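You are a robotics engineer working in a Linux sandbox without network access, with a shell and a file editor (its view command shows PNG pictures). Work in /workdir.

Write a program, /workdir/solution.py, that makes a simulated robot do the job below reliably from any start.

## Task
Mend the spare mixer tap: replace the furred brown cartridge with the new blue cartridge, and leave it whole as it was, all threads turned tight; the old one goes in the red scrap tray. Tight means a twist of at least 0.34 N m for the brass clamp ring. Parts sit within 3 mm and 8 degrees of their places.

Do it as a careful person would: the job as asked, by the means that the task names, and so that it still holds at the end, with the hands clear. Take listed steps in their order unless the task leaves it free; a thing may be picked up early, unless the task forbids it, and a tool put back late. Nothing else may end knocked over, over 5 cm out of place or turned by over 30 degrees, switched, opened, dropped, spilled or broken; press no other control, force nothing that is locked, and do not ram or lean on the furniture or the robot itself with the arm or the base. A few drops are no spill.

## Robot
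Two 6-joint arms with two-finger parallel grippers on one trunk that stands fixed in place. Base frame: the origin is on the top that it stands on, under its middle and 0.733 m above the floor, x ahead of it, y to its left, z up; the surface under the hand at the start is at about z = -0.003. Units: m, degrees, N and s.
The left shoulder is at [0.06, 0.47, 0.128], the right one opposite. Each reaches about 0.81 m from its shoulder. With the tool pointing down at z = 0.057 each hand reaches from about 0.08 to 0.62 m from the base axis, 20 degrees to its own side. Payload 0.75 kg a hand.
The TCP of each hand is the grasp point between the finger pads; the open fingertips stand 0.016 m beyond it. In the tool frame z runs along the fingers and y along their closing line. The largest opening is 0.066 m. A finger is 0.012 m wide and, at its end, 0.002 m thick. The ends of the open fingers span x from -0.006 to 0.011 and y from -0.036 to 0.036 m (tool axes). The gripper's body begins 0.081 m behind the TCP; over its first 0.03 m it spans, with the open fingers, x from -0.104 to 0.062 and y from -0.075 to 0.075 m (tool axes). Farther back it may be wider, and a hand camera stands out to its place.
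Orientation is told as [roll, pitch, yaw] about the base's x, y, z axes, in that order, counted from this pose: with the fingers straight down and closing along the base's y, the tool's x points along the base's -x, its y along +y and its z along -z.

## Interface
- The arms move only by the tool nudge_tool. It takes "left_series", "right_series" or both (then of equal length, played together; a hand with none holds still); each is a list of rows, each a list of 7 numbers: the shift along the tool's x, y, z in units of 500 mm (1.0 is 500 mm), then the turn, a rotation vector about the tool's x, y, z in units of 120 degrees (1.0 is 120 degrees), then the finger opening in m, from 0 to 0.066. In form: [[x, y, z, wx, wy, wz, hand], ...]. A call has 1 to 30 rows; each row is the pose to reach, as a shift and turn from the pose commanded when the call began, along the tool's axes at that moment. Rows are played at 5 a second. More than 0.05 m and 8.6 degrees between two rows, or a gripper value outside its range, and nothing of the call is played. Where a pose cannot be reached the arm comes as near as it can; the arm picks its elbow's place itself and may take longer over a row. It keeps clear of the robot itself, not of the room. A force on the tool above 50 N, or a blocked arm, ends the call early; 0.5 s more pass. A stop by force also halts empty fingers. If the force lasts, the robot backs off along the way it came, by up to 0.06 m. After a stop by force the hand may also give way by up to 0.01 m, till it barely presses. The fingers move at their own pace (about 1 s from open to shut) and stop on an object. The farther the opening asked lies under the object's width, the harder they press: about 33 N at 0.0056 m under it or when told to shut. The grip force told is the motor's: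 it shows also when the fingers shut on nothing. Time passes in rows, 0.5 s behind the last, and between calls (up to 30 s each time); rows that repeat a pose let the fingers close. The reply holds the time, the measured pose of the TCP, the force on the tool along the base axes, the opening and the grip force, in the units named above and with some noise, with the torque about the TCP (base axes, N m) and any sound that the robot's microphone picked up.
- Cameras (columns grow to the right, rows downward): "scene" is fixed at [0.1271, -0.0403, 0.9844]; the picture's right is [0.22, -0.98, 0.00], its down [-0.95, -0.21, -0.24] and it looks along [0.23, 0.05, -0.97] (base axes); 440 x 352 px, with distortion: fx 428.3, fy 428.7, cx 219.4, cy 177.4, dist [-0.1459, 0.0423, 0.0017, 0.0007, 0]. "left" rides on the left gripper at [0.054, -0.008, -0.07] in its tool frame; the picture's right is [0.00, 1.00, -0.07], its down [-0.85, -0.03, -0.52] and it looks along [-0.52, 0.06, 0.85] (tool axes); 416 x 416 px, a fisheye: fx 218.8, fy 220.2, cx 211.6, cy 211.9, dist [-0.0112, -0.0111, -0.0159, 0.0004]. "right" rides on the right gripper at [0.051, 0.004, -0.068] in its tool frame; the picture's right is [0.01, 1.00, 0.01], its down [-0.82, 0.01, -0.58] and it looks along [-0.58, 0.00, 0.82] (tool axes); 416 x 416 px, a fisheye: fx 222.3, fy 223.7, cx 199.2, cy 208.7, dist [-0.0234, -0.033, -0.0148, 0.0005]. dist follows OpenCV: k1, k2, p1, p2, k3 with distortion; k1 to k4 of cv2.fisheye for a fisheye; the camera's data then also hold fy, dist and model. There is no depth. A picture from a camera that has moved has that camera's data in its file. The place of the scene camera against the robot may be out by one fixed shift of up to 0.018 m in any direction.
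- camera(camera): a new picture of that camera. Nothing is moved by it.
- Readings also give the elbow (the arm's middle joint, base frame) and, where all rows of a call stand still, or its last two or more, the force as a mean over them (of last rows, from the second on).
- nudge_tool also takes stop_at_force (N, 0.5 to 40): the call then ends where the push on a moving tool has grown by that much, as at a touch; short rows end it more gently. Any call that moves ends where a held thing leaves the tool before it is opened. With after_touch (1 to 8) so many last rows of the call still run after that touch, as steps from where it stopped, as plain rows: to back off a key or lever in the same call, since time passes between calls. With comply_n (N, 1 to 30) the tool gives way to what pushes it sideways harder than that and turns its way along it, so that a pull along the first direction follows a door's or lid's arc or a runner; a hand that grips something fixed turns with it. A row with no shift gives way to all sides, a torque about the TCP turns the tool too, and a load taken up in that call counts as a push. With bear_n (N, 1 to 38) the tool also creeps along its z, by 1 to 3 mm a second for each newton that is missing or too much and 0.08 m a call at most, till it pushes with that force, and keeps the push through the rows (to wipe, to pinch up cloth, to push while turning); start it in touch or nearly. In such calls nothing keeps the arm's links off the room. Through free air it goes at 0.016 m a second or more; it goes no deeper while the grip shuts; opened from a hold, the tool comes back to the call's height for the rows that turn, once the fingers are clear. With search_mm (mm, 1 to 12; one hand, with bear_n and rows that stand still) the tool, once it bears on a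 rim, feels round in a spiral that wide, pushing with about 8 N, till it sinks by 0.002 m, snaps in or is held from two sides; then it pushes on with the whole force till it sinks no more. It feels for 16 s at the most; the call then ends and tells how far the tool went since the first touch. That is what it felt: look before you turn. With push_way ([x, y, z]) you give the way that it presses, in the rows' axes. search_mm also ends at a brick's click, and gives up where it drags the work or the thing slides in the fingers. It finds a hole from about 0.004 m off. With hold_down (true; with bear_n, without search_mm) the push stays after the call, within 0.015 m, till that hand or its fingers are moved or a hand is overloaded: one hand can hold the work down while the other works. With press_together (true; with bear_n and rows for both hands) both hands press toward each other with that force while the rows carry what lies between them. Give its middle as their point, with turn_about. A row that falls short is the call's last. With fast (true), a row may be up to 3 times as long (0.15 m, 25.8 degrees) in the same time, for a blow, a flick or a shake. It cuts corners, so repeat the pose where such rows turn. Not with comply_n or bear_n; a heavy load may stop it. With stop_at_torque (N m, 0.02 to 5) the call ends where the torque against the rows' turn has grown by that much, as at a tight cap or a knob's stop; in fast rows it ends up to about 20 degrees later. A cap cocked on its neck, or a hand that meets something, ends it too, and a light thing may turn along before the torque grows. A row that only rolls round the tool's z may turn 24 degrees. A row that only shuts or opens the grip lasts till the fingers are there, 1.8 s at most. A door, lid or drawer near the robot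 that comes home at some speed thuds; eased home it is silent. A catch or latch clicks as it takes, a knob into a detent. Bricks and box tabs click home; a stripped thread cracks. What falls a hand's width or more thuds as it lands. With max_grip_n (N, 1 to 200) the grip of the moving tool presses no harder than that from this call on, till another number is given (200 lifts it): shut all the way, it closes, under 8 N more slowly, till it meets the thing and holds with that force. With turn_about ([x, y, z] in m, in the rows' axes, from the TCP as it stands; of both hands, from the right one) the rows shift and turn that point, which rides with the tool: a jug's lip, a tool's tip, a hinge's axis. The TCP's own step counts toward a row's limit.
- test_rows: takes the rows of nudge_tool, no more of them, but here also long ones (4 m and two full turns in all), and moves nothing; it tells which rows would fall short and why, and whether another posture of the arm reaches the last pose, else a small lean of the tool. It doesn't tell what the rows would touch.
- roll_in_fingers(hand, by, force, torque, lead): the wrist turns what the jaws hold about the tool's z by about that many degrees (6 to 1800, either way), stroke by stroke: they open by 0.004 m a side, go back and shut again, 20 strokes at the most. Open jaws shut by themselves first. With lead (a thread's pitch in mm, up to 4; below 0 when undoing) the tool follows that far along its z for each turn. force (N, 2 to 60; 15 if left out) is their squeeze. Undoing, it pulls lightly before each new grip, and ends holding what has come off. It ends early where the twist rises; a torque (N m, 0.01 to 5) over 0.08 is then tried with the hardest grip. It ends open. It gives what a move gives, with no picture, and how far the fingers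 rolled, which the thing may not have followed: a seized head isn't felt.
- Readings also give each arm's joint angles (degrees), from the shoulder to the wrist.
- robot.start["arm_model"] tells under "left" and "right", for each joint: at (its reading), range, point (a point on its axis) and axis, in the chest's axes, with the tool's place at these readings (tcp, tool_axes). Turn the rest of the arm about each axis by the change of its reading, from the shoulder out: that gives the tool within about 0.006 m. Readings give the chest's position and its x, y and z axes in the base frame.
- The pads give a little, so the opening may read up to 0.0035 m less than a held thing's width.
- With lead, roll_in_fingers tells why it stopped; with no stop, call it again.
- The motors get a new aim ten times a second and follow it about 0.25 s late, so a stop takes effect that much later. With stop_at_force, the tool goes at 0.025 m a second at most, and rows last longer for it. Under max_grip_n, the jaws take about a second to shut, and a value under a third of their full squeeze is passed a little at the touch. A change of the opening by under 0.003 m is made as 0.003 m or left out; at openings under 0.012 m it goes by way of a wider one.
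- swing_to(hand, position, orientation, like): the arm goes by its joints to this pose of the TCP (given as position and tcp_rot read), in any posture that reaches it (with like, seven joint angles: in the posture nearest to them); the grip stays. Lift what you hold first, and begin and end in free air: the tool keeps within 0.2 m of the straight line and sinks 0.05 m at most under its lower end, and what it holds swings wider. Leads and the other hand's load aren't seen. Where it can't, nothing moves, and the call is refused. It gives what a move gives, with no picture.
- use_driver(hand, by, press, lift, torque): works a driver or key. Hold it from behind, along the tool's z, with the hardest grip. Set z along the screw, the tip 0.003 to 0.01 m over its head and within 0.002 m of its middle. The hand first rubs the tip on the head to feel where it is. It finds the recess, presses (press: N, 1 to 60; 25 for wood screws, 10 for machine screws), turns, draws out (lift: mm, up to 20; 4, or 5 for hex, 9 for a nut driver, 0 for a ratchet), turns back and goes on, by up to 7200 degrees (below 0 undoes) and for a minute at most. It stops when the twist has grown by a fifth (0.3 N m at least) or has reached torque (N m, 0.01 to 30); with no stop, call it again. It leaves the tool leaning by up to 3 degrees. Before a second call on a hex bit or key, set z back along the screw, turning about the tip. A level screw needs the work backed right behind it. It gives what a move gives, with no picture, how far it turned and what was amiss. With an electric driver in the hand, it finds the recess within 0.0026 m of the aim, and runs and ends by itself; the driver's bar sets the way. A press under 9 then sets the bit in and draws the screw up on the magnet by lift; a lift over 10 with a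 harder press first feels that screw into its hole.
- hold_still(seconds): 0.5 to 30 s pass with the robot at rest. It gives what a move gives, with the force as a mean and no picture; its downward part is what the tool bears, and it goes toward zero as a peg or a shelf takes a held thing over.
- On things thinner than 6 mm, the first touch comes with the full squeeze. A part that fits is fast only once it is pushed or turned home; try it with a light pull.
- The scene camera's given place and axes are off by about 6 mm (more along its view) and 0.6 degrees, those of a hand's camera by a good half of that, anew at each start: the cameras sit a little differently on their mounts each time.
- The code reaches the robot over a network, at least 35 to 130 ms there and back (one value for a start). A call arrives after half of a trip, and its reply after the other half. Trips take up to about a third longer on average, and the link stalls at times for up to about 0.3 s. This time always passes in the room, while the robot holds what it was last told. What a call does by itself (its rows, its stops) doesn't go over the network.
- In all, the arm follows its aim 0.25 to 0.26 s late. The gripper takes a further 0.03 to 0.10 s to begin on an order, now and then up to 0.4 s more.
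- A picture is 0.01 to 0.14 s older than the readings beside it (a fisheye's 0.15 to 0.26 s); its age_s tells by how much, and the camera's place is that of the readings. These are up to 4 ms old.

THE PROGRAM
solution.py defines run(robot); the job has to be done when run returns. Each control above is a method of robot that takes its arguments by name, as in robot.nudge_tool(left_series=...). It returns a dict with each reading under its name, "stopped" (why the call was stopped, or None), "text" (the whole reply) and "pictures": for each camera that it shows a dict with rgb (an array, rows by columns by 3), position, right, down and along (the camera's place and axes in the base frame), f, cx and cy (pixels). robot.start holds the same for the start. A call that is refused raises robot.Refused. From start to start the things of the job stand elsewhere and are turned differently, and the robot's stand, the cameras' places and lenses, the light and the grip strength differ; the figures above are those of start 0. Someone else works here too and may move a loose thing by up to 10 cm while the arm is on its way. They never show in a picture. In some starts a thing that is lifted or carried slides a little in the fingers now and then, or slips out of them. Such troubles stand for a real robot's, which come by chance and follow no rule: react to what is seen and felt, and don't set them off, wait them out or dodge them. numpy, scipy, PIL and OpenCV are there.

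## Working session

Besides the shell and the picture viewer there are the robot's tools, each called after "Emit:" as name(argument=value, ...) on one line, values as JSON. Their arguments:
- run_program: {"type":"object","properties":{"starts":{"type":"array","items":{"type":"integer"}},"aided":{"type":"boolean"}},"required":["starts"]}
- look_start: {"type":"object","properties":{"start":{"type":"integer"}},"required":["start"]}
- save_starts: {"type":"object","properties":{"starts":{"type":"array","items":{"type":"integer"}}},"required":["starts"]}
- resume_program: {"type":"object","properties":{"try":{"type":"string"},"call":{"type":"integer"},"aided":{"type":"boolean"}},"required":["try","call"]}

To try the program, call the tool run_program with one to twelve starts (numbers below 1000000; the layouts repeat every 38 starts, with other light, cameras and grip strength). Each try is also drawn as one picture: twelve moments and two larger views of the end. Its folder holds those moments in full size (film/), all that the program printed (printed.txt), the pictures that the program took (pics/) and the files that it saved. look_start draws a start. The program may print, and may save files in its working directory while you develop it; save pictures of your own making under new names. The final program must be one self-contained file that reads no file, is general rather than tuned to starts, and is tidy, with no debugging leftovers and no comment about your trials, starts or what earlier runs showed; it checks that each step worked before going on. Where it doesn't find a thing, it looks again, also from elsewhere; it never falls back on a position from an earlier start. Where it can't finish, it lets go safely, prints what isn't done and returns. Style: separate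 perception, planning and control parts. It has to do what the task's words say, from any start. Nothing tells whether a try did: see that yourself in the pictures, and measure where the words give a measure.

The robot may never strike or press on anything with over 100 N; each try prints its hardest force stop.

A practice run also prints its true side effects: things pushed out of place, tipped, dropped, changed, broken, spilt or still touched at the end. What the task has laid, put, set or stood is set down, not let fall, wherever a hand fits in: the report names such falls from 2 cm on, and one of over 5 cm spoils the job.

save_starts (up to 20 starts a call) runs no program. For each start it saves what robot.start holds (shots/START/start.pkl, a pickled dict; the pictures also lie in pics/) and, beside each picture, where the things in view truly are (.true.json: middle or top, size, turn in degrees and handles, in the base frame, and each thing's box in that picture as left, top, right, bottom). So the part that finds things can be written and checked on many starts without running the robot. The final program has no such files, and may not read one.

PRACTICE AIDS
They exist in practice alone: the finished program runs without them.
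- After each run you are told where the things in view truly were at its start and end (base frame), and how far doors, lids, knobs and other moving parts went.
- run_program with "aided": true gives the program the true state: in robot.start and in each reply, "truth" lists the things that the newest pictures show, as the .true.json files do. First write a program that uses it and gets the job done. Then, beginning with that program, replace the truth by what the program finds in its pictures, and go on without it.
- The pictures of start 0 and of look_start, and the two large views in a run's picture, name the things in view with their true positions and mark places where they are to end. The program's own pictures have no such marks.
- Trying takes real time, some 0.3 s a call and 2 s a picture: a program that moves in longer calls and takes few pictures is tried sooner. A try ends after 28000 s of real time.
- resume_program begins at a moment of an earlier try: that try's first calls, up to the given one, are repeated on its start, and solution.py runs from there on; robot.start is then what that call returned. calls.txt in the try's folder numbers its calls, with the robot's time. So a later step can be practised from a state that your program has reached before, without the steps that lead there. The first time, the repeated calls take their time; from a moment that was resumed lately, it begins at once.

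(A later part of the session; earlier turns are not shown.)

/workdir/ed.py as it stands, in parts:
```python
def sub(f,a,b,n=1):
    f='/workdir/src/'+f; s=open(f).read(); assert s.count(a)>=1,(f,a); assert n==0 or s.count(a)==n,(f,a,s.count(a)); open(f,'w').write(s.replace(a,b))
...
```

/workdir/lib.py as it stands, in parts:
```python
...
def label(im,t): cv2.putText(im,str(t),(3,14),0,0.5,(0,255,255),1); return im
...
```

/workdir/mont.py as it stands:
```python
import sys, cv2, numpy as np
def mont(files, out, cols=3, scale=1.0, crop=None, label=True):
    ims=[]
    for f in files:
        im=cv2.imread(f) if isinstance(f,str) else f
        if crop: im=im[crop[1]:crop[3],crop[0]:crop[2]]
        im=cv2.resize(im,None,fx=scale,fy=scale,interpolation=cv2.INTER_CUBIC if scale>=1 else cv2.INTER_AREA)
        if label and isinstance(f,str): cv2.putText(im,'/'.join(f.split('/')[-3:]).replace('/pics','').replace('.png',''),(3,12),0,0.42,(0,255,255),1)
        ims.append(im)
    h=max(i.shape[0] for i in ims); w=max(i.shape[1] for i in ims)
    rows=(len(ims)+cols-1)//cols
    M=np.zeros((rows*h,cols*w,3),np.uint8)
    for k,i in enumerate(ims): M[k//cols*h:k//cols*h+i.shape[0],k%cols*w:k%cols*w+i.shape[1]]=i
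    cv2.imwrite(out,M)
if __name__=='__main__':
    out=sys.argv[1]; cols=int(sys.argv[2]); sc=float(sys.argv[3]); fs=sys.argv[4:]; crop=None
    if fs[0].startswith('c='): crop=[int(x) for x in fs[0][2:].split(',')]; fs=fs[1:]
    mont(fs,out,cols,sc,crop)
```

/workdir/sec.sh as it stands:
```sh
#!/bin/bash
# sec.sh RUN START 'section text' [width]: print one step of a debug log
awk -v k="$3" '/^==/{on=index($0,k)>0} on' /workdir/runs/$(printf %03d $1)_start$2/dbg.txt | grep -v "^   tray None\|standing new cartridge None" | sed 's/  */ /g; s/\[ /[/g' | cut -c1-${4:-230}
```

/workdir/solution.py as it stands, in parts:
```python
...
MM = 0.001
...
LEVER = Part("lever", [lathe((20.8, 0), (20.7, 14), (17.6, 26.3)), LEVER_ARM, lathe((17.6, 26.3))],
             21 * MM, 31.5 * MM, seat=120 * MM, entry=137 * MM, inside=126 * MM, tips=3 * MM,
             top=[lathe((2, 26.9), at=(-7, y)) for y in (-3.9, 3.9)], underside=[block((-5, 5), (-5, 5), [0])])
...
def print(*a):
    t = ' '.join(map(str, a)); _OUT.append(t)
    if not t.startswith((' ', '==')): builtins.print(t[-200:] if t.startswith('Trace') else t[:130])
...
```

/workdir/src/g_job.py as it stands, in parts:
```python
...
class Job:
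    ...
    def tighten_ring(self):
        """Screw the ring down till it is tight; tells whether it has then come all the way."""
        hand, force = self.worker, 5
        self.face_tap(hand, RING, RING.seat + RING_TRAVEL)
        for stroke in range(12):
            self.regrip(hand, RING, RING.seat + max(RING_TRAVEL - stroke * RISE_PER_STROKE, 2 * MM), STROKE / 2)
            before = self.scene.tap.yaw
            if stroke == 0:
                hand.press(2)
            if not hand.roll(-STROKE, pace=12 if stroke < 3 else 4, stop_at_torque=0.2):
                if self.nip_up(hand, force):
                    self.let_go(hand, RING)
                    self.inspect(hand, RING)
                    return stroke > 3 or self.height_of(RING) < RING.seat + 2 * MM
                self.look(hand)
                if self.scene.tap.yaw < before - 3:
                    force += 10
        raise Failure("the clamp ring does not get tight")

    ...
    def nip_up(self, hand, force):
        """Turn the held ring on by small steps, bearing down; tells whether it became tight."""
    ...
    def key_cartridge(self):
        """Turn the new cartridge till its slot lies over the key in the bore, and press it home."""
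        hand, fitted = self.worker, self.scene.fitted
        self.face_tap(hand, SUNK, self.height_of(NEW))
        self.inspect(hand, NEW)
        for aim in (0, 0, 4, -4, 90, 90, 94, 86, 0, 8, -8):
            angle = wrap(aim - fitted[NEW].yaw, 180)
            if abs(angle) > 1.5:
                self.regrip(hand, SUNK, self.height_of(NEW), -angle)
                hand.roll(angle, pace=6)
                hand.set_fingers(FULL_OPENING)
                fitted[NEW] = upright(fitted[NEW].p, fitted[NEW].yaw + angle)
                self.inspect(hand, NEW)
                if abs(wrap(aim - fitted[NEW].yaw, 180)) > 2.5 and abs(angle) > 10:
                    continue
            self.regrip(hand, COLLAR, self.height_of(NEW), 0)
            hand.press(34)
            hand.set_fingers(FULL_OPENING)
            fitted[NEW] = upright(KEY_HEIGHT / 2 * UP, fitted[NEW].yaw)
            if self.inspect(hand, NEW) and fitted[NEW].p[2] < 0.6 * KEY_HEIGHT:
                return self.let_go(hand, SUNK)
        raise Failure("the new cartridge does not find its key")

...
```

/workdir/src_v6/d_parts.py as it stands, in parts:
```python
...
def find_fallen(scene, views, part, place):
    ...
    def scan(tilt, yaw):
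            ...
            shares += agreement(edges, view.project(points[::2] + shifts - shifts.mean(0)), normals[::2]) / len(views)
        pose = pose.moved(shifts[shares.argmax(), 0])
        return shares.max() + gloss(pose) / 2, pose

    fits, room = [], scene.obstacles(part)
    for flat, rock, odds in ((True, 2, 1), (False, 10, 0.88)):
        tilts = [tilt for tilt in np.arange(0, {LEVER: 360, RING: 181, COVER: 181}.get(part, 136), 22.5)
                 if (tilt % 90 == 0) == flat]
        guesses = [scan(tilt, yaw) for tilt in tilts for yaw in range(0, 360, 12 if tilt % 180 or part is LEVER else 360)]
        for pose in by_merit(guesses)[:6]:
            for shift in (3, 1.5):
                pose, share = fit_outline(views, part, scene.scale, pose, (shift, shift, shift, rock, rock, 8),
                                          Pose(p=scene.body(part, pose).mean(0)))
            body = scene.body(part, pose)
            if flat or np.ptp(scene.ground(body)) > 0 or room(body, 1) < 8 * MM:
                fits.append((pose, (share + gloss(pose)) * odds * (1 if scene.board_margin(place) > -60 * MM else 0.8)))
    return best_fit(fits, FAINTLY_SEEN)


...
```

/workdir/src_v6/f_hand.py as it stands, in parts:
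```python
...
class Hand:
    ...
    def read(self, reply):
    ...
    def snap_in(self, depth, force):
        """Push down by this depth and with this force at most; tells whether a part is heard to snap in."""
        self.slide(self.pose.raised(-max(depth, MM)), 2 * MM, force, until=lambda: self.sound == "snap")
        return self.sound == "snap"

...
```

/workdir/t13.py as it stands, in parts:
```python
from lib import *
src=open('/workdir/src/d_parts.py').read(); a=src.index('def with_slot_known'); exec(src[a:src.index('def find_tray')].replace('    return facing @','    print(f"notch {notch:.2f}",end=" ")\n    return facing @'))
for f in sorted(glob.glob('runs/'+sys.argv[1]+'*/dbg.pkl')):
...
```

```bash
cd /workdir; ./sec.sh 47 128 'put on the cover' 260 | sed -n '/grip cover/,$p' | grep -v "settle\|True n" | sed 's/ F\[.*//; s/ xs\[[^]]*\]//' | head -24; ./sec.sh 47 128 'put on the cover' 130 | grep "still\|PICK\|look" | head -12
```

```text
 grip cover True w54.1 ratio 0.979 TRUE [-119.1 -228.6 0. ] y92 t0
 look#120 c1366 r d[-3.1 5. -6.1][0.4 1. 0.9] tap[1.1 -0.9]-1.3 held 0.63 d[2.9 -0.2 -1.8] [103 45]/[109 60] | [-7.8 4. 156.9] y2.1 t6.3 TRUE [-4.8 2. 153.3] y5 t6
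 look#121 c1370 r d[0.8 0.6 -0.6][0.1 0.5 0.7] tap[-0.6 0.5]0.5 held 0.65 d[-0.1 -0. -0. ] [110 61]/[116 61] | [1.3 -1.4 163.8] y1.6 t9.4 TRUE [3. -4.9 160.2] y4 t9
 look#122 c1387 r d[1.4 -0.4 -0.8][-0. 0.3 -0.1] tap[-0.2 0. ]0.1 held 0.57 d[0.3 -0.2 0.2] [101 50]/[109 50] | [0.4 -1. 114.5] y0.5 t2.7 TRUE [2. -2. 112.3] y3 t3
 slide c1417 False n15 r0.51 to 73 dev2.5 el0.1: 106.2/-0.1 106.2/0.1 103.2/-0.0 99.1/-0.3 97.7/-0.3 96.3/-0.2 93.9/-0.2 93.2/-0.0 92.8/0.1 92.7/0.4
 look#123 c1426 r d[0.5 0.1 -0.5][0.1 0.2 0. ] tap[0.6 0.1]-0.0 held 0.43 d[0.4 -0.1 -0.9] [104 51]/[111 51] | [0.9 -1. 117.8] y0.5 t1.9 TRUE [4. -2. 115.3] y5 t8
 slide c1459 False n18 r0.51 to 73 dev2.1 el0.6: 100.3/-0.1 96.9/-0.3 94.0/-0.4 93.8/-0.2 93.1/-0.1 91.5/0.0 90.9/0.2 87.0/0.1 87.0/0.3 87.0/0.5
 look#124 c1469 r d[-0. -0.2 0.1][0.1 0.1 0. ] tap[0.9 0.2]0.1 held 0.48 d[0.8 0.1 0.3] [106 51]/[114 51] | [-0. -1. 115.7] y0.4 t4.3 TRUE [3. -2. 113.3] y5 t5
 slide c1480 False n9 r0.51 to 73 dev1.2 el0.0: 114.9/-0.4 113.8/-0.3 112.7/-0.2 110.4/-0.2 107.6/-0.3 106.4/-0.2 105.7/-0.1 105.7/0.1 105.1/0.3
 look#125 c1486 r d[1.1 -0.2 1.3][0.1 -0.1 -0.1] tap[0.4 -0.1]-0.0 held 0.41 d[0.2 0.1 0.2] [103 51]/[114 51] | [-0.2 -0.1 115.4] y0.5 t3.1 TRUE [2. 0. 113.3] y5 t3
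 slide c1510 False n9 r0.51 to 73 dev0.7 el-0.0: 116.2/-0.2 113.5/-0.3 112.7/-0.2 109.4/-0.3 108.9/-0.1 106.1/-0.2 105.8/-0.1 105.7/0.2 105.6/0.4
 look#126 c1515 r d[0.5 0. -0.2][0. 0.2 -0. ] tap[0.4 0. ]-0.1 held 0.44 d[0. 0. 0.2] [103 50]/[115 50] | [0.9 0.4 116.6] y0.8 t3.4 TRUE [3. 1. 115.3] y5 t3
 slide c1536 False n18 r0.51 to 73 dev1.6 el0.2: 102.1/-0.2 99.0/-0.2 95.7/-0.4 95.2/-0.3 92.0/-0.4 91.2/-0.2 89.6/-0.2 85.9/-0.3 85.8/-0.1 85.8/0.1
 look#127 c1546 r d[0.5 -0.1 -0.2][0. 0.1 0. ] tap[0.5 0.1]-0.0 held 0.45 d[0. 0.2 -0.1] [105 47]/[118 48] | [2.5 0.2 115.1] y0.8 t2.6 TRUE [4. 1. 114.3] y5 t3
 slide c1566 False n17 r0.51 to 73 dev2.0 el0.7: 102.5/-0.2 101.5/-0.1 96.3/-0.4 96.3/-0.2 94.3/-0.0 88.6/-0.3 86.5/-0.4 85.9/-0.2 85.9/0.1 85.6/0.2
 look#128 c1575 r d[-0.1 -1. 0.3][-0. 0. 0.] tap[0.9 0.4]0.3 held 0.43 d[0. 0.1 -0.4] [103 46]/[117 47] | [0.7 -2.9 116.6] y0.2 t1.9 TRUE [1. -2. 115.3] y5 t2
 slide c1609 False n19 r0.51 to 73 dev1.6 el0.2: 98.3/-0.3 96.7/-0.3 95.8/-0.2 94.2/-0.1 92.2/-0.1 88.3/-0.3 86.8/-0.3 86.0/-0.1 86.0/0.1 86.0/0.4
 look#129 c1619 r d[0.6 0.8 0.8][0.3 -0.1 0.1] tap[0.5 0.1]-0.0 held 0.46 d[0.1 0. 0.1] [99 47]/[117 49] | [2. -1.1 116.6] y0.5 t1.6 TRUE [2. -1. 115.3] y6 t1
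 slide c1634 False n12 r0.51 to 73 dev1.7 el-0.4: 112.6/-0.3 111.3/-0.2 108.7/-0.2 107.8/-0.2 107.8/0.1 104.8/-0.1 101.7/-0.3 101.7/-0.2 101.7/-0.0 101.7/0.3
 look#130 c1639 r d[-0.7 0.6 0.7][0.3 0.3 -0. ] tap[0.4 0. ]-0.0 held 0.44 d[-0. -0.1 -0.6] [102 44]/[117 46] | [1.1 -0.8 115.6] y0.3 t3.6 TRUE [3. 0. 114.3] y7 t6
 slide c1662 False n20 r0.51 to 73 dev1.3 el0.1: 95.8/-0.3 94.2/-0.2 92.3/-0.3 91.2/-0.2 90.3/-0.1 87.3/-0.2 86.0/-0.2 85.8/0.0 85.8/0.2 85.8/0.4
 look#131 c1673 r d[0.4 0. -0.1][-0. 0. 0.] tap[-0. 0.1]0.0 held 0.57 d[-0.7 0.1 -0.3] [103 45]/[119 47] | [1.1 0.6 116.5] y0.7 t7.4 TRUE [-0.9 1. 115.3] y9 t7
 slide c1683 False n7 r0.51 to 73 dev1.2 el0.2: 113.9/-0.2 109.0/-0.5 107.5/-0.5 107.0/-0.3 106.4/-0.0 106.0/0.1 105.9/0.3
 look#132 c1689 r d[-0.6 0.1 0.5][0. 0.1 -0. ] tap[-0.3 -0.1]0.1 held 0.52 d[0. 0. 0.2] [96 50]/[115 51] | [-0.2 -0.4 116.3] y0.4 t2.9 TRUE [0. -1. 114.3] y9 t3
 look#108 c1266 r d[1. -0.7 -0.8][-0.2 -0.1 0. ] tap[-0. 0.4]-0.1 [36 67]/[57 74] 
 still cover True [-120.3 -230.2 1.6] y89.6 t0.1 TRUE [-119.1 -229.5 0. ] y92 t0 0.44
 PICK right cover spin -0 slant 0 [44.6 -4.7 140. -0.7 42.8 -42. ]
 look#109 c1271 r d[-1.2 -1.6 -0.8][0.3 0.1 -0. ] tap[0. 0.]0.0 [30 110]/[42 120] 
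 still cover True [-120.5 -229.1 -1.2] y89.6 t0.5 TRUE [-119.1 -229.5 0. ] y92 t0 0.44
 look#110 c1274 r d[-0.1 -0.2 5.4][-0.1 -1.4 0.2] tap[0. 0.]0.0 [17 59]/[41 83] 
 still cover True [-118.5 -228.1 4.5] y89.6 t0.9 TRUE [-119.1 -229.5 0. ] y92 t0 0.43
 look#111 c1289 r d[-2. -0.6 1.4][-0.6 -0.8 -0.2] tap[1.8 -1. ]0.5 [36 52]/[50 71] 
 still cover False [-122.1 -226.1 4.5] y89.1 t0.9 TRUE [-119.1 -229.5 0. ] y92 t0 0.21 0.23
 look#112 c1300 r d[-0. 0. -0.][0. -0. 0.] tap[0. 0.]0.0 [30 74]/[61 80] [34 73]/[62 80] [1 69]/[93 93] 
 still cover True [-116.8 -237.9 -0.2] y89.1 t0.4 TRUE [-119.1 -229.5 0. ] y92 t0 0.41 0.44
 PICK right cover spin -0 slant 0 [40.7 -2.3 139.4 1.1 41.9 -47.2]
```

```bash
cd /workdir; python - <<'E'
from ed import *
sub('g_job.py','for aim in (0, 0, 4, -4, 90, 90, 94, 86, 0, 8, -8):','for aim in (0, 0, 90, 90, 94, 86, 0, 4, -4, 8, -8):')
sub('f_hand.py','-max(depth, MM)','-max(depth, 4 * MM)')
sub('d_parts.py','''        guesses = [scan(tilt, yaw) for tilt in tilts for yaw in range(0, 360, 12 if tilt % 180 or part is LEVER else 360)]
''','''        guesses = [scan(tilt, yaw) for tilt in tilts
                   for yaw in range(0, 360, 12 if tilt % 180 or part is LEVER else 360)]
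''')
E
./mk.sh; awk 'length>120{print FILENAME": "FNR": "length}' src/[a-y]_*.py; python -m pyflakes solution.py 2>&1 | head; python - <<'E'
import ast,re
s=open('/workdir/solution.py').read(); t=ast.parse(s)
names=set()
for n in ast.walk(t):
    if isinstance(n,(ast.FunctionDef,ast.ClassDef)): names.add(n.name)
    if isinstance(n,ast.Name) and isinstance(n.ctx,ast.Store): names.add(n.id)
    if isinstance(n,ast.Attribute) and isinstance(n.ctx,ast.Store): names.add(n.attr)
    if isinstance(n,ast.alias): names.add(n.asname or n.name)
    if isinstance(n,ast.arg): names.add(n.arg)
print([n for n in names if len(re.findall(r'\b'+n+r'\b',s))<2])
E
wc solution.py; cat src/b_view.py
```

```text
python3.13: No module named pyflakes
['__call__', '__matmul__']
 2033 11505 99094 solution.py


# ======================================================================================
# Perception: pictures
# ======================================================================================

class View:
    """A fisheye picture with the camera's pose as it was read and as it is believed to be."""
    ANGLE_LIMIT = 1.15

    def __init__(self, picture):
        self.rgb = np.asarray(picture["rgb"], np.float32)
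        self.focal = np.array([picture["f"], picture["fy"]])
        self.centre = np.array([picture["cx"], picture["cy"]])
        self.lens = np.r_[np.array(picture["dist"])[::-1], 1.0]
        axes = np.array([picture["right"], picture["down"], picture["along"]]).T
        self.read = Pose(Rotation.from_matrix(axes).as_matrix(), picture["position"])
        self.pose = self.read
        rows, columns = np.indices(self.rgb.shape[:2])
        radius = flat_length((np.stack([columns, rows], -1) - self.centre) / self.focal)
        self.border = radius > self.distort(np.radians(63))
        self.hidden = self.border.copy()
        logs = np.log(cv2.GaussianBlur(self.rgb, (0, 0), 1.0) + 12.0)
        self.tint = np.stack([logs[..., 1] - logs[..., 0], logs[..., 1] - logs[..., 2], logs.mean(-1)], -1)
        self.red = (self.tint[..., 0] < -0.55) & (self.tint[..., 1] < -0.8 * self.tint[..., 0])
        self.blue = self.tint[..., 0] - self.tint[..., 1] > 0.55
        self.off_board = None

    def distort(self, angle):
        inner = np.minimum(angle, self.ANGLE_LIMIT)
        return inner * np.polyval(self.lens, inner * inner) + 0.5 * (angle - inner)

    def project(self, points, pose=None):
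        pose = pose or self.pose
        local = (points - pose.p) @ pose.R
        across = np.hypot(local[..., 0], local[..., 1]) + 1e-12
        stretch = self.distort(np.arctan2(across, local[..., 2])) / across
        return local[..., :2] * stretch[..., None] * self.focal + self.centre

    def cover(self, pieces, margin=1):
        """Mask of the pixels that convex pieces cover."""
        mask = np.zeros(self.hidden.shape, np.uint8)
        for piece in pieces:
            pixels = np.round(np.clip(self.project(piece), -2000, 2000)).astype(np.int32)
            cv2.fillConvexPoly(mask, cv2.convexHull(pixels), 1)
        return cv2.dilate(mask, np.ones((2 * margin + 1,) * 2, np.uint8)) > 0

    @cached_property
    def edges(self):
        """Per pixel, the edge's normal at twice its angle; the length is near 1 on a clear edge."""
        smooth = cv2.GaussianBlur(np.sqrt(self.rgb + 10), (0, 0), 0.8)
        gradient = cv2.Scharr(smooth, -1, 1, 0) / 32 + 1j * cv2.Scharr(smooth, -1, 0, 1) / 32
        doubled = (gradient ** 2).sum(-1)
        strength = np.sqrt(np.abs(doubled)).astype(np.float32) + 1e-6
        doubled /= strength * (cv2.dilate(strength, np.ones((5, 5))) + 0.25)
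        return np.stack([doubled.real, doubled.imag], -1).astype(np.float32)

    def learn_board_colour(self, points):
        """Set off_board, below 1 where a pixel has the commonest greenish tint among these points."""
        pixels = self.project(points)[None]
        tints = sample(self.tint, pixels)[sample(~self.hidden, pixels) > 0.99]
        tints = tints[(tints[:, 2] > np.log(55)) & (tints[:, 2] < np.log(215))]
        if len(tints) < 20:
            self.off_board = np.full(self.hidden.shape, 9.0)
            return
        spread = np.array([0.03, 0.04, 0.2])
        seeds = tints[::5]
        density = np.exp(-0.5 * (((seeds[:, None] - tints) / spread) ** 2).sum(-1)).sum(1)
        mode = seeds[np.argmax(density * np.exp(8 * seeds[:, :2].min(1)))]
        for _ in range(4):
            mode = np.average(tints, axis=0, weights=np.exp(-0.5 * (((tints - mode) / spread) ** 2).sum(-1)))
        d = self.tint - mode
        shade = d[..., 2] / np.where(d[..., 2] > 0, min(0.4, 0.6 * (np.log(267) - mode[2])), 0.75)
        self.off_board = np.sqrt((d[..., 0] / 0.075) ** 2 + (d[..., 1] / 0.11) ** 2 + shade ** 2)

    def board_votes(self, points):
        """+1 where the bare board shows at a grid of points, -1 where something else does, else 0."""
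        return sample(np.clip((0.9 - self.off_board) / 0.3, -1, 1) * ~self.hidden, self.project(points))


def sample(image, pixels):
    pixels = np.asarray(pixels, np.float32)
    return cv2.remap(np.asarray(image, np.float32), pixels[..., 0], pixels[..., 1], cv2.INTER_LINEAR)


def edge_normals(view, points, tangents, inward, pose=None):
    """Pixels of edge points and their normals in the picture, pointing against `inward`."""
    pixels = view.project(points, pose)
    normals = unit(view.project(points + 1e-4 * tangents, pose) - pixels)[:, ::-1] * [-1, 1]
    towards = view.project(points + 1e-4 * inward, pose) - pixels
    return pixels, -normals * np.sign((towards * normals).sum(1, keepdims=True))


def find_edges(view, unlike, hidden, pixels, normals, reach):
    """Search along the normals for where a colour ends (`unlike` rises past 1): found, pixels."""
    steps = np.arange(-reach - 5, reach + 5.01, 0.5)
    lines = pixels[:, None] + steps[None, :, None] * normals[:, None]
    along = (normals[:, ::-1] * [-1, 1])[:, None]
    colours = sum(sample(view.rgb, lines + k * along) for k in (-1, 0, 0, 1))
    slope = np.linalg.norm(ndimage.gaussian_filter1d(colours, 1.2, axis=1, order=1), axis=2)
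    alike = np.clip((1.1 - sample(unlike, lines)) / 0.5, 0, 1)
    drop = ndimage.correlate1d(alike, np.r_[np.ones(6), np.zeros(5), -np.ones(6)] / 6, axis=1, mode="nearest")
    blocked = ndimage.maximum_filter1d(sample(~hidden, lines) < 0.99, 13, axis=1)
    drop[blocked | (np.abs(steps) > reach)] = -1
    each = np.arange(len(pixels))
    best = np.argmax(drop - 0.15 * (steps / reach) ** 2, axis=1)
    found = drop[each, best] > 0.6
    best = np.argmax(slope * (np.abs(steps - steps[best, None]) <= 2), axis=1).clip(1, len(steps) - 2)
    before, peak, after = (slope[each, best + k] for k in (-1, 0, 1))
    found &= (peak >= before) & (peak >= after)
    offsets = steps[best] + 0.25 * (before - after) / np.minimum(before - 2 * peak + after, -1e-6)
    return found, pixels + offsets[:, None] * normals


def calibrate_mount(view, mount, opening):
    """Correct the camera's pose on the tool from the outline of the open fingers."""
    points, tangents, inward = [], [], []
    for side, (start, end, way_in, count) in itertools.product((-1, 1), FINGER_LINES):
        start, end = MM * np.array([start, end]) * [1, side, 1] + [0, side * opening / 2, 0]
        points += list(np.linspace(start, end, count))
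        tangents += [unit(end - start)] * count
        inward += [way_in] * count
    edges = np.array(points), np.array(tangents), np.array(inward)
    points = edges[0]

    light = cv2.GaussianBlur(view.rgb.max(-1), (0, 0), 0.7)
    logs = np.log(cv2.GaussianBlur(light, (0, 0), 1.0) + 10)
    normals = edge_normals(view, *edges, mount)[1]
    shifts = block(*[range(-10, 11)] * 3)
    pixels, out = view.project(points[::2] - shifts[:, None], mount), 2.5 * normals[::2]
    contrast = np.clip(sample(logs, pixels + out) - sample(logs, pixels - out), -0.3, 0.7).mean(1)
    change = np.r_[shifts[np.argmax(contrast)], np.zeros(4)]

    inside = view.project(points, mount.moved(change[:3])) - 4 * normals
    dark = np.percentile(sample(light, inside[None]), 70)
    unlike = np.clip((light - dark) / (0.4 * dark + 8), 0, 9)
    for reach in (5, 3):
        pixels, normals = edge_normals(view, *edges, mount.moved(change[:3], change[3:6]))
        found, pixels = find_edges(view, unlike, view.border, pixels, normals, reach)

        def misfit(x):
            gaps = ((view.project(points, mount.moved(x[:3], x[3:6])) - pixels) * normals).sum(1)
            return np.r_[gaps[found] + x[6], 75 * x[:3], 67 * reach * x[3:6], reach * x[6]]

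        change = least_squares(misfit, change, loss="soft_l1", f_scale=reach / 10,
                               x_scale=[MM] * 3 + [0.005] * 3 + [0.3]).x
    return mount.moved(change[:3], change[3:6])
```

```bash
cd /workdir; python - <<'E'
from ed import *
sub('g_job.py','''                if self.nip_up(hand, force):
''','''                if self.nip_up(hand, force):
                    print(f"The clamp ring holds against {hand.twist:.2f} N m at the wrist.")
''')
E
./mk.sh; grep -c "_wrap\|pickle" solution.py
```

```text
0
```

Emit:
run_program(starts=[136,137,138,139,140,141,142,143,144,145,146,147])

```text
start 136: the program ran to its end; ended at 1907 s after 1637 calls; force stops 0; side effects: none; picture: runs/051_start136/film.png
truly, at the start (base frame, m): new blue cartridge middle [0.462, 0.138, 0.043], turned -26.0 degrees; chrome cover middle [0.372, 0.137, 0.107], turned -82.0 degrees; tap lever middle [0.339, 0.133, 0.149], turned -82.0 degrees; red scrap tray top [0.342, -0.118, 0.012], turned 158.0 degrees; spare mixer tap middle [0.341, 0.133, 0.055], turned -82.0 degrees; mixer work board middle [0.333, 0.115, 0.003], turned -99.0 degrees; mixer tap leaflet middle [0.621, 0.094, 0.126], turned -104.0 degrees
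truly, at the end (base frame, m): chrome cover middle [0.369, 0.137, 0.107], turned -86.0 degrees; tap lever middle [0.336, 0.139, 0.149], turned -93.0 degrees; furred brown cartridge middle [0.342, -0.118, 0.047], turned -93.0 degrees; red scrap tray top [0.342, -0.118, 0.012], turned 158.0 degrees; spare mixer tap middle [0.338, 0.138, 0.055], turned -92.0 degrees; red scrap tray middle [0.342, -0.118, 0.019], turned 158.0 degrees; mixer work board middle [0.334, 0.114, 0.003], turned -99.0 degrees; blue pyjama top middle [0.49, 0.655, 0.034], its own corners (two of the hem, then the upper outer ends) [[0.482, 0.576, 0.004], [0.486, 0.648, 0.004], [0.595, 0.688, 0.003], [0.406, 0.613, 0.003]], the middle of its top edge [0.526, 0.734, 0.007], 21% lying open
Note: the new cartridge slipped out of the fingers.
The clamp ring holds against 0.75 N m at the wrist.
The cartridge is replaced and the tap is whole again.

start 137: the program ran to its end; ended at 1412 s after 1236 calls; force stops 1, the hardest at 50 N; side effects: none; picture: runs/051_start137/film.png
truly, at the start (base frame, m): new blue cartridge middle [0.348, 0.143, 0.041], turned 15.0 degrees; chrome cover middle [0.349, 0.013, 0.099], turned -108.0 degrees; tap lever middle [0.321, 0.022, 0.137], turned -108.0 degrees; red scrap tray top [0.339, -0.183, 0.013], turned 84.0 degrees; red scrap tray middle [0.339, -0.183, 0.019], turned 84.0 degrees; spare mixer tap middle [0.322, 0.022, 0.051], turned -108.0 degrees; mixer work board middle [0.313, 0.038, 0.004], turned -96.0 degrees; mixer tap leaflet middle [0.596, -0.008, 0.142], turned -99.0 degrees
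truly, at the end (base frame, m): chrome cover middle [0.348, 0.008, 0.099], turned -109.0 degrees; tap lever middle [0.32, 0.019, 0.137], turned -111.0 degrees; furred brown cartridge middle [0.338, -0.181, 0.044], turned -39.0 degrees; red scrap tray top [0.339, -0.184, 0.013], turned 84.0 degrees; red scrap tray middle [0.339, -0.184, 0.019], turned 84.0 degrees; blue pyjama top middle [0.443, 0.586, 0.035], its own corners (two of the hem, then the upper outer ends) [[0.439, 0.507, 0.004], [0.439, 0.579, 0.004], [0.546, 0.624, 0.004], [0.361, 0.539, 0.004]], the middle of its top edge [0.475, 0.667, 0.008], 21% lying open; pyjama basket middle [0.452, 0.582, 0.04], turned -6.0 degrees; mixer work board middle [0.314, 0.038, 0.004], turned -96.0 degrees; spare mixer tap middle [0.321, 0.018, 0.051], turned -110.0 degrees
The clamp ring holds against 0.41 N m at the wrist.
The cartridge is replaced and the tap is whole again.

start 138: the program ran to its end; ended at 1631 s after 1405 calls; force stops 2, the hardest at 50 N; side effects: none; picture: runs/051_start138/film.png
truly, at the start (base frame, m): new blue cartridge middle [0.367, 0.198, 0.039], turned -64.0 degrees; chrome cover middle [0.395, 0.018, 0.106], turned -88.0 degrees; tap lever middle [0.361, 0.017, 0.149], turned -88.0 degrees; red scrap tray top [0.445, -0.213, 0.006], turned 77.0 degrees; spare mixer tap middle [0.362, 0.017, 0.051], turned -88.0 degrees; mixer work board middle [0.362, 0.017, -0.002], turned -88.0 degrees; red scrap tray middle [0.445, -0.213, 0.013], turned 77.0 degrees; mixer tap leaflet middle [0.645, 0.081, 0.116], turned -91.0 degrees
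truly, at the end (base frame, m): chrome cover middle [0.394, 0.019, 0.106], turned -95.0 degrees; tap lever middle [0.36, 0.018, 0.149], turned -87.0 degrees; furred brown cartridge middle [0.443, -0.208, 0.042], turned -110.0 degrees; red scrap tray top [0.444, -0.213, 0.006], turned 77.0 degrees; red scrap tray middle [0.444, -0.213, 0.013], turned 77.0 degrees; blue pyjama top middle [0.416, 0.577, 0.029], its own corners (two of the hem, then the upper outer ends) [[0.423, 0.498, -0.001], [0.412, 0.57, -0.002], [0.513, 0.629, -0.002], [0.341, 0.52, -0.002]], the middle of its top edge [0.436, 0.662, 0.002], 21% lying open; pyjama basket middle [0.425, 0.574, 0.035], turned 2.0 degrees; spare mixer tap middle [0.361, 0.018, 0.051], turned -88.0 degrees
The clamp ring holds against 0.71 N m at the wrist.
The cartridge is replaced and the tap is whole again.

start 139: the program ran to its end; ended at 1309 s after 1100 calls; force stops 0; side effects: none; picture: runs/051_start139/film.png
truly, at the start (base frame, m): new blue cartridge middle [0.252, 0.194, 0.035], turned 67.0 degrees; chrome cover middle [0.313, 0.072, 0.094], turned -97.0 degrees; tap lever middle [0.284, 0.076, 0.132], turned -97.0 degrees; red scrap tray top [0.403, -0.129, 0.007], turned 115.0 degrees; spare mixer tap middle [0.285, 0.075, 0.046], turned -97.0 degrees; red scrap tray middle [0.403, -0.129, 0.014], turned 115.0 degrees; mixer work board middle [0.289, 0.058, -0.001], turned -79.0 degrees; mixer tap leaflet middle [0.585, 0.056, 0.136], turned -81.0 degrees
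truly, at the end (base frame, m): chrome cover middle [0.314, 0.071, 0.094], turned -104.0 degrees; tap lever middle [0.284, 0.075, 0.132], turned -98.0 degrees; furred brown cartridge middle [0.402, -0.132, 0.039], turned -119.0 degrees; red scrap tray top [0.403, -0.13, 0.007], turned 115.0 degrees; red scrap tray middle [0.403, -0.13, 0.014], turned 115.0 degrees; blue pyjama top middle [0.487, 0.546, 0.027], its own corners (two of the hem, then the upper outer ends) [[0.569, 0.521, -0.001], [0.506, 0.551, -0.001], [0.486, 0.663, -0.001], [0.518, 0.46, -0.001]], the middle of its top edge [0.422, 0.606, 0.002], 21% lying open; spare mixer tap middle [0.285, 0.074, 0.046], turned -97.0 degrees; mixer work board middle [0.289, 0.058, -0.001], turned -80.0 degrees; pyjama basket middle [0.515, 0.577, 0.034], turned 79.0 degrees
The clamp ring holds against 0.69 N m at the wrist.
The cartridge is replaced and the tap is whole again.

start 140: the program ran to its end; ended at 914 s after 363 calls; force stops 0; side effects: none; picture: runs/051_start140/film.png
truly, at the start (base frame, m): new blue cartridge middle [0.344, 0.19, 0.044], turned -140.0 degrees; chrome cover middle [0.327, 0.02, 0.108], turned -71.0 degrees; tap lever middle [0.296, 0.01, 0.15], turned -71.0 degrees; red scrap tray top [0.4, -0.217, 0.013], turned -78.0 degrees; spare mixer tap middle [0.297, 0.01, 0.056], turned -71.0 degrees; mixer work board middle [0.299, 0.0, 0.004], turned -77.0 degrees; red scrap tray middle [0.4, -0.217, 0.021], turned -78.0 degrees; mixer tap leaflet middle [0.596, 0.089, 0.13], turned -77.0 degrees
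truly, at the end (base frame, m): new blue cartridge middle [0.344, 0.19, 0.044], turned -140.0 degrees; chrome cover middle [0.327, 0.02, 0.108], turned -71.0 degrees; tap lever middle [0.29, 0.008, 0.119], turned -113.0 degrees; furred brown cartridge middle [0.327, 0.02, 0.116], turned -71.0 degrees; red scrap tray top [0.4, -0.217, 0.013], turned -78.0 degrees; blue pyjama top middle [0.385, 0.5, 0.031], its own corners (two of the hem, then the upper outer ends) [[0.414, 0.422, 0.005], [0.401, 0.49, 0.005], [0.485, 0.564, 0.005], [0.341, 0.424, 0.005]], the middle of its top edge [0.398, 0.587, 0.009], 20% lying open; red scrap tray middle [0.4, -0.217, 0.021], turned -78.0 degrees; pyjama basket middle [0.447, 0.491, 0.042], turned 21.0 degrees; spare mixer tap middle [0.297, 0.01, 0.056], turned -71.0 degrees
Note: the lever slipped out of the fingers.
Note: the lever was not found.
Note: the lever was not found.
Note: the lever was not found.
Stopped. Not done: take off the lever, take off the cover, undo the clamp ring, lay the clamp ring aside, put the old cartridge in the tray, put in the new cartridge, turn the new cartridge onto its key, screw on the clamp ring, put on the cover, put on the lever, see that the old cartridge is still in the tray, take the hands away.

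start 141: the program ran to its end; ended at 1324 s after 1192 calls; force stops 1, the hardest at 50 N; side effects: none; picture: runs/051_start141/film.png
truly, at the start (base frame, m): new blue cartridge middle [0.377, 0.203, 0.039], turned -167.0 degrees; chrome cover middle [0.337, 0.024, 0.102], turned -108.0 degrees; tap lever middle [0.307, 0.034, 0.142], turned -108.0 degrees; red scrap tray top [0.368, -0.167, 0.009], turned 88.0 degrees; spare mixer tap middle [0.308, 0.034, 0.051], turned -108.0 degrees; red scrap tray middle [0.368, -0.167, 0.017], turned 88.0 degrees; mixer work board middle [0.31, 0.055, 0.001], turned -99.0 degrees; mixer tap leaflet middle [0.596, -0.035, 0.127], turned -98.0 degrees
truly, at the end (base frame, m): chrome cover middle [0.339, 0.026, 0.102], turned -107.0 degrees; tap lever middle [0.308, 0.035, 0.142], turned -106.0 degrees; furred brown cartridge middle [0.366, -0.168, 0.043], turned -73.0 degrees; red scrap tray top [0.368, -0.167, 0.009], turned 88.0 degrees; red scrap tray middle [0.368, -0.167, 0.017], turned 88.0 degrees; blue pyjama top middle [0.464, 0.596, 0.032], its own corners (two of the hem, then the upper outer ends) [[0.457, 0.517, 0.002], [0.46, 0.59, 0.002], [0.569, 0.63, 0.002], [0.38, 0.554, 0.002]], the middle of its top edge [0.5, 0.676, 0.005], 21% lying open; pyjama basket middle [0.473, 0.592, 0.041], turned -9.0 degrees; mixer work board middle [0.311, 0.055, 0.001], turned -99.0 degrees; spare mixer tap middle [0.31, 0.035, 0.051], turned -107.0 degrees
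The clamp ring holds against 0.66 N m at the wrist.
The cartridge is replaced and the tap is whole again.

start 142: the program ran to its end; ended at 1312 s after 1126 calls; force stops 0; side effects: none; picture: runs/051_start142/film.png
truly, at the start (base frame, m): new blue cartridge middle [0.289, 0.103, 0.034], turned -11.0 degrees; chrome cover middle [0.304, -0.1, 0.094], turned -97.0 degrees; tap lever middle [0.274, -0.096, 0.132], turned -97.0 degrees; red scrap tray top [0.315, -0.307, 0.006], turned 80.0 degrees; blue pyjama top middle [0.422, 0.468, 0.029], its own corners (two of the hem, then the upper outer ends) [[0.415, 0.389, -0.001], [0.417, 0.462, -0.001], [0.526, 0.503, -0.001], [0.338, 0.425, -0.001]], the middle of its top edge [0.457, 0.548, 0.003], 21% lying open; pyjama basket middle [0.431, 0.464, 0.034], turned -8.0 degrees; red scrap tray middle [0.315, -0.307, 0.013], turned 80.0 degrees; spare mixer tap middle [0.275, -0.096, 0.045], turned -97.0 degrees; mixer work board middle [0.272, -0.074, -0.002], turned -98.0 degrees; mixer tap leaflet middle [0.566, -0.053, 0.134], turned -96.0 degrees
truly, at the end (base frame, m): new blue cartridge middle [0.305, -0.1, 0.101], turned -95.0 degrees; brass clamp ring middle [0.305, -0.099, 0.093], turned 148.0 degrees; chrome cover middle [0.305, -0.099, 0.094], turned -98.0 degrees; tap lever middle [0.276, -0.095, 0.132], turned -98.0 degrees; furred brown cartridge middle [0.313, -0.303, 0.038], turned -60.0 degrees; red scrap tray top [0.315, -0.307, 0.006], turned 80.0 degrees; red scrap tray middle [0.315, -0.307, 0.013], turned 80.0 degrees; blue pyjama top middle [0.422, 0.468, 0.029], its own corners (two of the hem, then the upper outer ends) [[0.415, 0.389, -0.001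], [0.417, 0.462, -0.001], [0.526, 0.503, -0.001], [0.338, 0.425, -0.001]], the middle of its top edge [0.457, 0.548, 0.003], 21% lying open; pyjama basket middle [0.431, 0.464, 0.034], turned -8.0 degrees; spare mixer tap middle [0.277, -0.096, 0.045], turned -97.0 degrees; mixer work board middle [0.273, -0.073, -0.002], turned -98.0 degrees
The clamp ring holds against 0.68 N m at the wrist.
The cartridge is replaced and the tap is whole again.

start 143: the program ran to its end; ended at 1415 s after 1241 calls; force stops 1, the hardest at 50 N; side effects: none; picture: runs/051_start143/film.png
truly, at the start (base frame, m): new blue cartridge middle [0.313, 0.23, 0.039], turned -97.0 degrees; chrome cover middle [0.389, 0.037, 0.099], turned -90.0 degrees; tap lever middle [0.359, 0.037, 0.138], turned -90.0 degrees; red scrap tray top [0.416, -0.164, 0.011], turned 149.0 degrees; spare mixer tap middle [0.36, 0.037, 0.05], turned -90.0 degrees; mixer work board middle [0.35, 0.048, 0.003], turned -91.0 degrees; red scrap tray middle [0.416, -0.164, 0.018], turned 149.0 degrees; mixer tap leaflet middle [0.642, 0.025, 0.137], turned -91.0 degrees
truly, at the end (base frame, m): chrome cover middle [0.389, 0.037, 0.099], turned -101.0 degrees; tap lever middle [0.359, 0.036, 0.138], turned -89.0 degrees; furred brown cartridge middle [0.416, -0.164, 0.043], turned -78.0 degrees; red scrap tray top [0.416, -0.164, 0.011], turned 149.0 degrees; red scrap tray middle [0.416, -0.164, 0.018], turned 149.0 degrees; blue pyjama top middle [0.428, 0.605, 0.034], its own corners (two of the hem, then the upper outer ends) [[0.432, 0.526, 0.003], [0.425, 0.599, 0.003], [0.528, 0.653, 0.003], [0.351, 0.552, 0.003]], the middle of its top edge [0.453, 0.689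, 0.007], 21% lying open; pyjama basket middle [0.438, 0.602, 0.039], turned -1.0 degrees; spare mixer tap middle [0.36, 0.037, 0.05], turned -90.0 degrees; mixer work board middle [0.35, 0.048, 0.003], turned -91.0 degrees
The clamp ring holds against 0.65 N m at the wrist.
The cartridge is replaced and the tap is whole again.

start 144: the program ran to its end; ended at 1369 s after 1173 calls; force stops 1, the hardest at 50 N; side effects: none; picture: runs/051_start144/film.png
truly, at the start (base frame, m): new blue cartridge middle [0.433, 0.104, 0.037], turned 73.0 degrees; chrome cover middle [0.342, -0.128, 0.102], turned -103.0 degrees; tap lever middle [0.311, -0.12, 0.143], turned -103.0 degrees; red scrap tray top [0.331, -0.321, 0.007], turned 65.0 degrees; blue pyjama top middle [0.454, 0.452, 0.029], its own corners (two of the hem, then the upper outer ends) [[0.449, 0.373, -0.001], [0.45, 0.445, -0.001], [0.558, 0.488, -0.002], [0.371, 0.407, -0.002]], the middle of its top edge [0.488, 0.532, 0.002], 21% lying open; pyjama basket middle [0.463, 0.447, 0.036], turned -7.0 degrees; spare mixer tap middle [0.312, -0.121, 0.049], turned -103.0 degrees; red scrap tray middle [0.331, -0.321, 0.014], turned 65.0 degrees; mixer work board middle [0.315, -0.093, -0.002], turned -97.0 degrees; mixer tap leaflet middle [0.608, -0.168, 0.131], turned -96.0 degrees
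truly, at the end (base frame, m): new blue cartridge middle [0.343, -0.128, 0.11], turned 78.0 degrees; brass clamp ring middle [0.344, -0.128, 0.102], turned -90.0 degrees; chrome cover middle [0.344, -0.128, 0.102], turned -103.0 degrees; tap lever middle [0.312, -0.121, 0.143], turned -103.0 degrees; furred brown cartridge middle [0.331, -0.322, 0.041], turned -62.0 degrees; red scrap tray top [0.332, -0.321, 0.007], turned 65.0 degrees; red scrap tray middle [0.332, -0.321, 0.014], turned 65.0 degrees; blue pyjama top middle [0.454, 0.452, 0.029], its own corners (two of the hem, then the upper outer ends) [[0.449, 0.373, -0.001], [0.45, 0.445, -0.001], [0.558, 0.488, -0.002], [0.371, 0.407, -0.002]], the middle of its top edge [0.488, 0.532, 0.002], 21% lying open; pyjama basket middle [0.463, 0.447, 0.036], turned -7.0 degrees; spare mixer tap middle [0.313, -0.121, 0.049], turned -103.0 degrees; mixer work board middle [0.316, -0.093, -0.002], turned -97.0 degrees; mixer tap leaflet middle [0.608, -0.168, 0.131], turned -96.0 degrees
The clamp ring holds against 0.72 N m at the wrist.
The cartridge is replaced and the tap is whole again.

start 145: the program ran to its end; ended at 1351 s after 1144 calls; force stops 1, the hardest at 50 N; side effects: none; picture: runs/051_start145/film.png
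truly, at the start (base frame, m): new blue cartridge middle [0.488, 0.084, 0.033], turned -102.0 degrees; chrome cover middle [0.376, 0.061, 0.095], turned -109.0 degrees; tap lever middle [0.346, 0.071, 0.134], turned -109.0 degrees; red scrap tray top [0.371, -0.141, 0.004], turned 68.0 degrees; spare mixer tap middle [0.347, 0.07, 0.045], turned -109.0 degrees; red scrap tray middle [0.371, -0.141, 0.012], turned 68.0 degrees; mixer work board middle [0.348, 0.087, -0.004], turned -102.0 degrees; mixer tap leaflet middle [0.611, -0.062, 0.117], turned -100.0 degrees
truly, at the end (base frame, m): chrome cover middle [0.376, 0.06, 0.095], turned -109.0 degrees; tap lever middle [0.347, 0.07, 0.134], turned -109.0 degrees; furred brown cartridge middle [0.37, -0.142, 0.037], turned -121.0 degrees; red scrap tray top [0.371, -0.141, 0.004], turned 68.0 degrees; red scrap tray middle [0.371, -0.141, 0.012], turned 68.0 degrees; spare mixer tap middle [0.348, 0.07, 0.045], turned -109.0 degrees; mixer work board middle [0.349, 0.087, -0.004], turned -102.0 degrees
The clamp ring holds against 0.68 N m at the wrist.
The cartridge is replaced and the tap is whole again.

start 146: the program ran to its end; ended at 1355 s after 1174 calls; force stops 0; side effects: none; picture: runs/051_start146/film.png
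truly, at the start (base frame, m): new blue cartridge middle [0.378, 0.132, 0.036], turned -130.0 degrees; chrome cover middle [0.309, 0.01, 0.095], turned -91.0 degrees; tap lever middle [0.279, 0.011, 0.133], turned -91.0 degrees; red scrap tray top [0.31, -0.249, 0.008], turned 65.0 degrees; spare mixer tap middle [0.28, 0.011, 0.047], turned -91.0 degrees; mixer work board middle [0.276, -0.004, 0.0], turned -100.0 degrees; red scrap tray middle [0.31, -0.249, 0.016], turned 65.0 degrees; mixer tap leaflet middle [0.555, -0.088, 0.134], turned -103.0 degrees
truly, at the end (base frame, m): chrome cover middle [0.309, 0.013, 0.095], turned -90.0 degrees; tap lever middle [0.279, 0.013, 0.133], turned -90.0 degrees; furred brown cartridge middle [0.305, -0.252, 0.04], turned -48.0 degrees; red scrap tray top [0.311, -0.25, 0.008], turned 65.0 degrees; red scrap tray middle [0.311, -0.25, 0.016], turned 65.0 degrees; blue pyjama top middle [0.44, 0.534, 0.031], its own corners (two of the hem, then the upper outer ends) [[0.431, 0.456, 0.001], [0.436, 0.528, 0.001], [0.546, 0.566, 0.0], [0.355, 0.493, 0.0]], the middle of its top edge [0.477, 0.613, 0.004], 21% lying open; pyjama basket middle [0.449, 0.53, 0.038], turned -10.0 degrees; spare mixer tap middle [0.28, 0.013, 0.047], turned -90.0 degrees; mixer tap leaflet middle [0.555, -0.088, 0.134], turned -103.0 degrees
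The clamp ring holds against 0.69 N m at the wrist.
The cartridge is replaced and the tap is whole again.

start 147: the program ran to its end; ended at 1408 s after 1260 calls; force stops 1, the hardest at 50 N; side effects: none; picture: runs/051_start147/film.png
truly, at the start (base frame, m): new blue cartridge middle [0.43, 0.193, 0.037], turned -19.0 degrees; chrome cover middle [0.321, 0.007, 0.098], turned -104.0 degrees; tap lever middle [0.291, 0.014, 0.138], turned -104.0 degrees; red scrap tray top [0.323, -0.213, 0.007], turned 73.0 degrees; spare mixer tap middle [0.292, 0.014, 0.048], turned -104.0 degrees; mixer work board middle [0.297, 0.028, -0.001], turned -102.0 degrees; red scrap tray middle [0.323, -0.213, 0.014], turned 73.0 degrees; mixer tap leaflet middle [0.564, -0.075, 0.13], turned -99.0 degrees
truly, at the end (base frame, m): chrome cover middle [0.322, 0.007, 0.098], turned -103.0 degrees; tap lever middle [0.291, 0.014, 0.138], turned -103.0 degrees; furred brown cartridge middle [0.322, -0.215, 0.04], turned -53.0 degrees; red scrap tray top [0.323, -0.213, 0.007], turned 73.0 degrees; red scrap tray middle [0.323, -0.213, 0.014], turned 73.0 degrees; pyjama basket middle [0.493, 0.553, 0.037], turned -12.0 degrees; spare mixer tap middle [0.293, 0.014, 0.048], turned -103.0 degrees; mixer work board middle [0.297, 0.027, -0.001], turned -102.0 degrees
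The clamp ring holds against 0.70 N m at the wrist.
The cartridge is replaced and the tap is whole again.
```

```bash
cd /workdir; cp solution.py solution_051.py; ls runs/051_start140/pics | grep png | wc -l; ls runs/051_start140/film; ls runs/051_start140/pics | grep png | sed -n '22,46p' | tr '\n' ' '; python - <<'E'
from lib import *
F=sorted(glob.glob('runs/051_start140/pics/*.png'))
ims=[label(cv2.resize(cv2.imread(f),(312,312)),f.split('/')[-1]) for f in F[23:38]]
mont(ims,'v/a.png',5)
E
```

```text
84
00_0s.png
01_27s.png
02_69s.png
03_103s.png
04_163s.png
05_203s.png
06_287s.png
07_361s.png
08_507s.png
09_633s.png
10_839s.png
11_914s.png
107_left.png 116_left.png 132_left.png 166_left.png 169_left.png 174_left.png 177_left.png 184_right.png 188_right.png 191_right.png 194_right.png 200_left.png 204_left.png 208_left.png 211_left.png 216_left.png 219_left.png 226_right.png 229_right.png 232_right.png 236_right.png 241_left.png 245_left.png 252_left.png 256_left.png 
```

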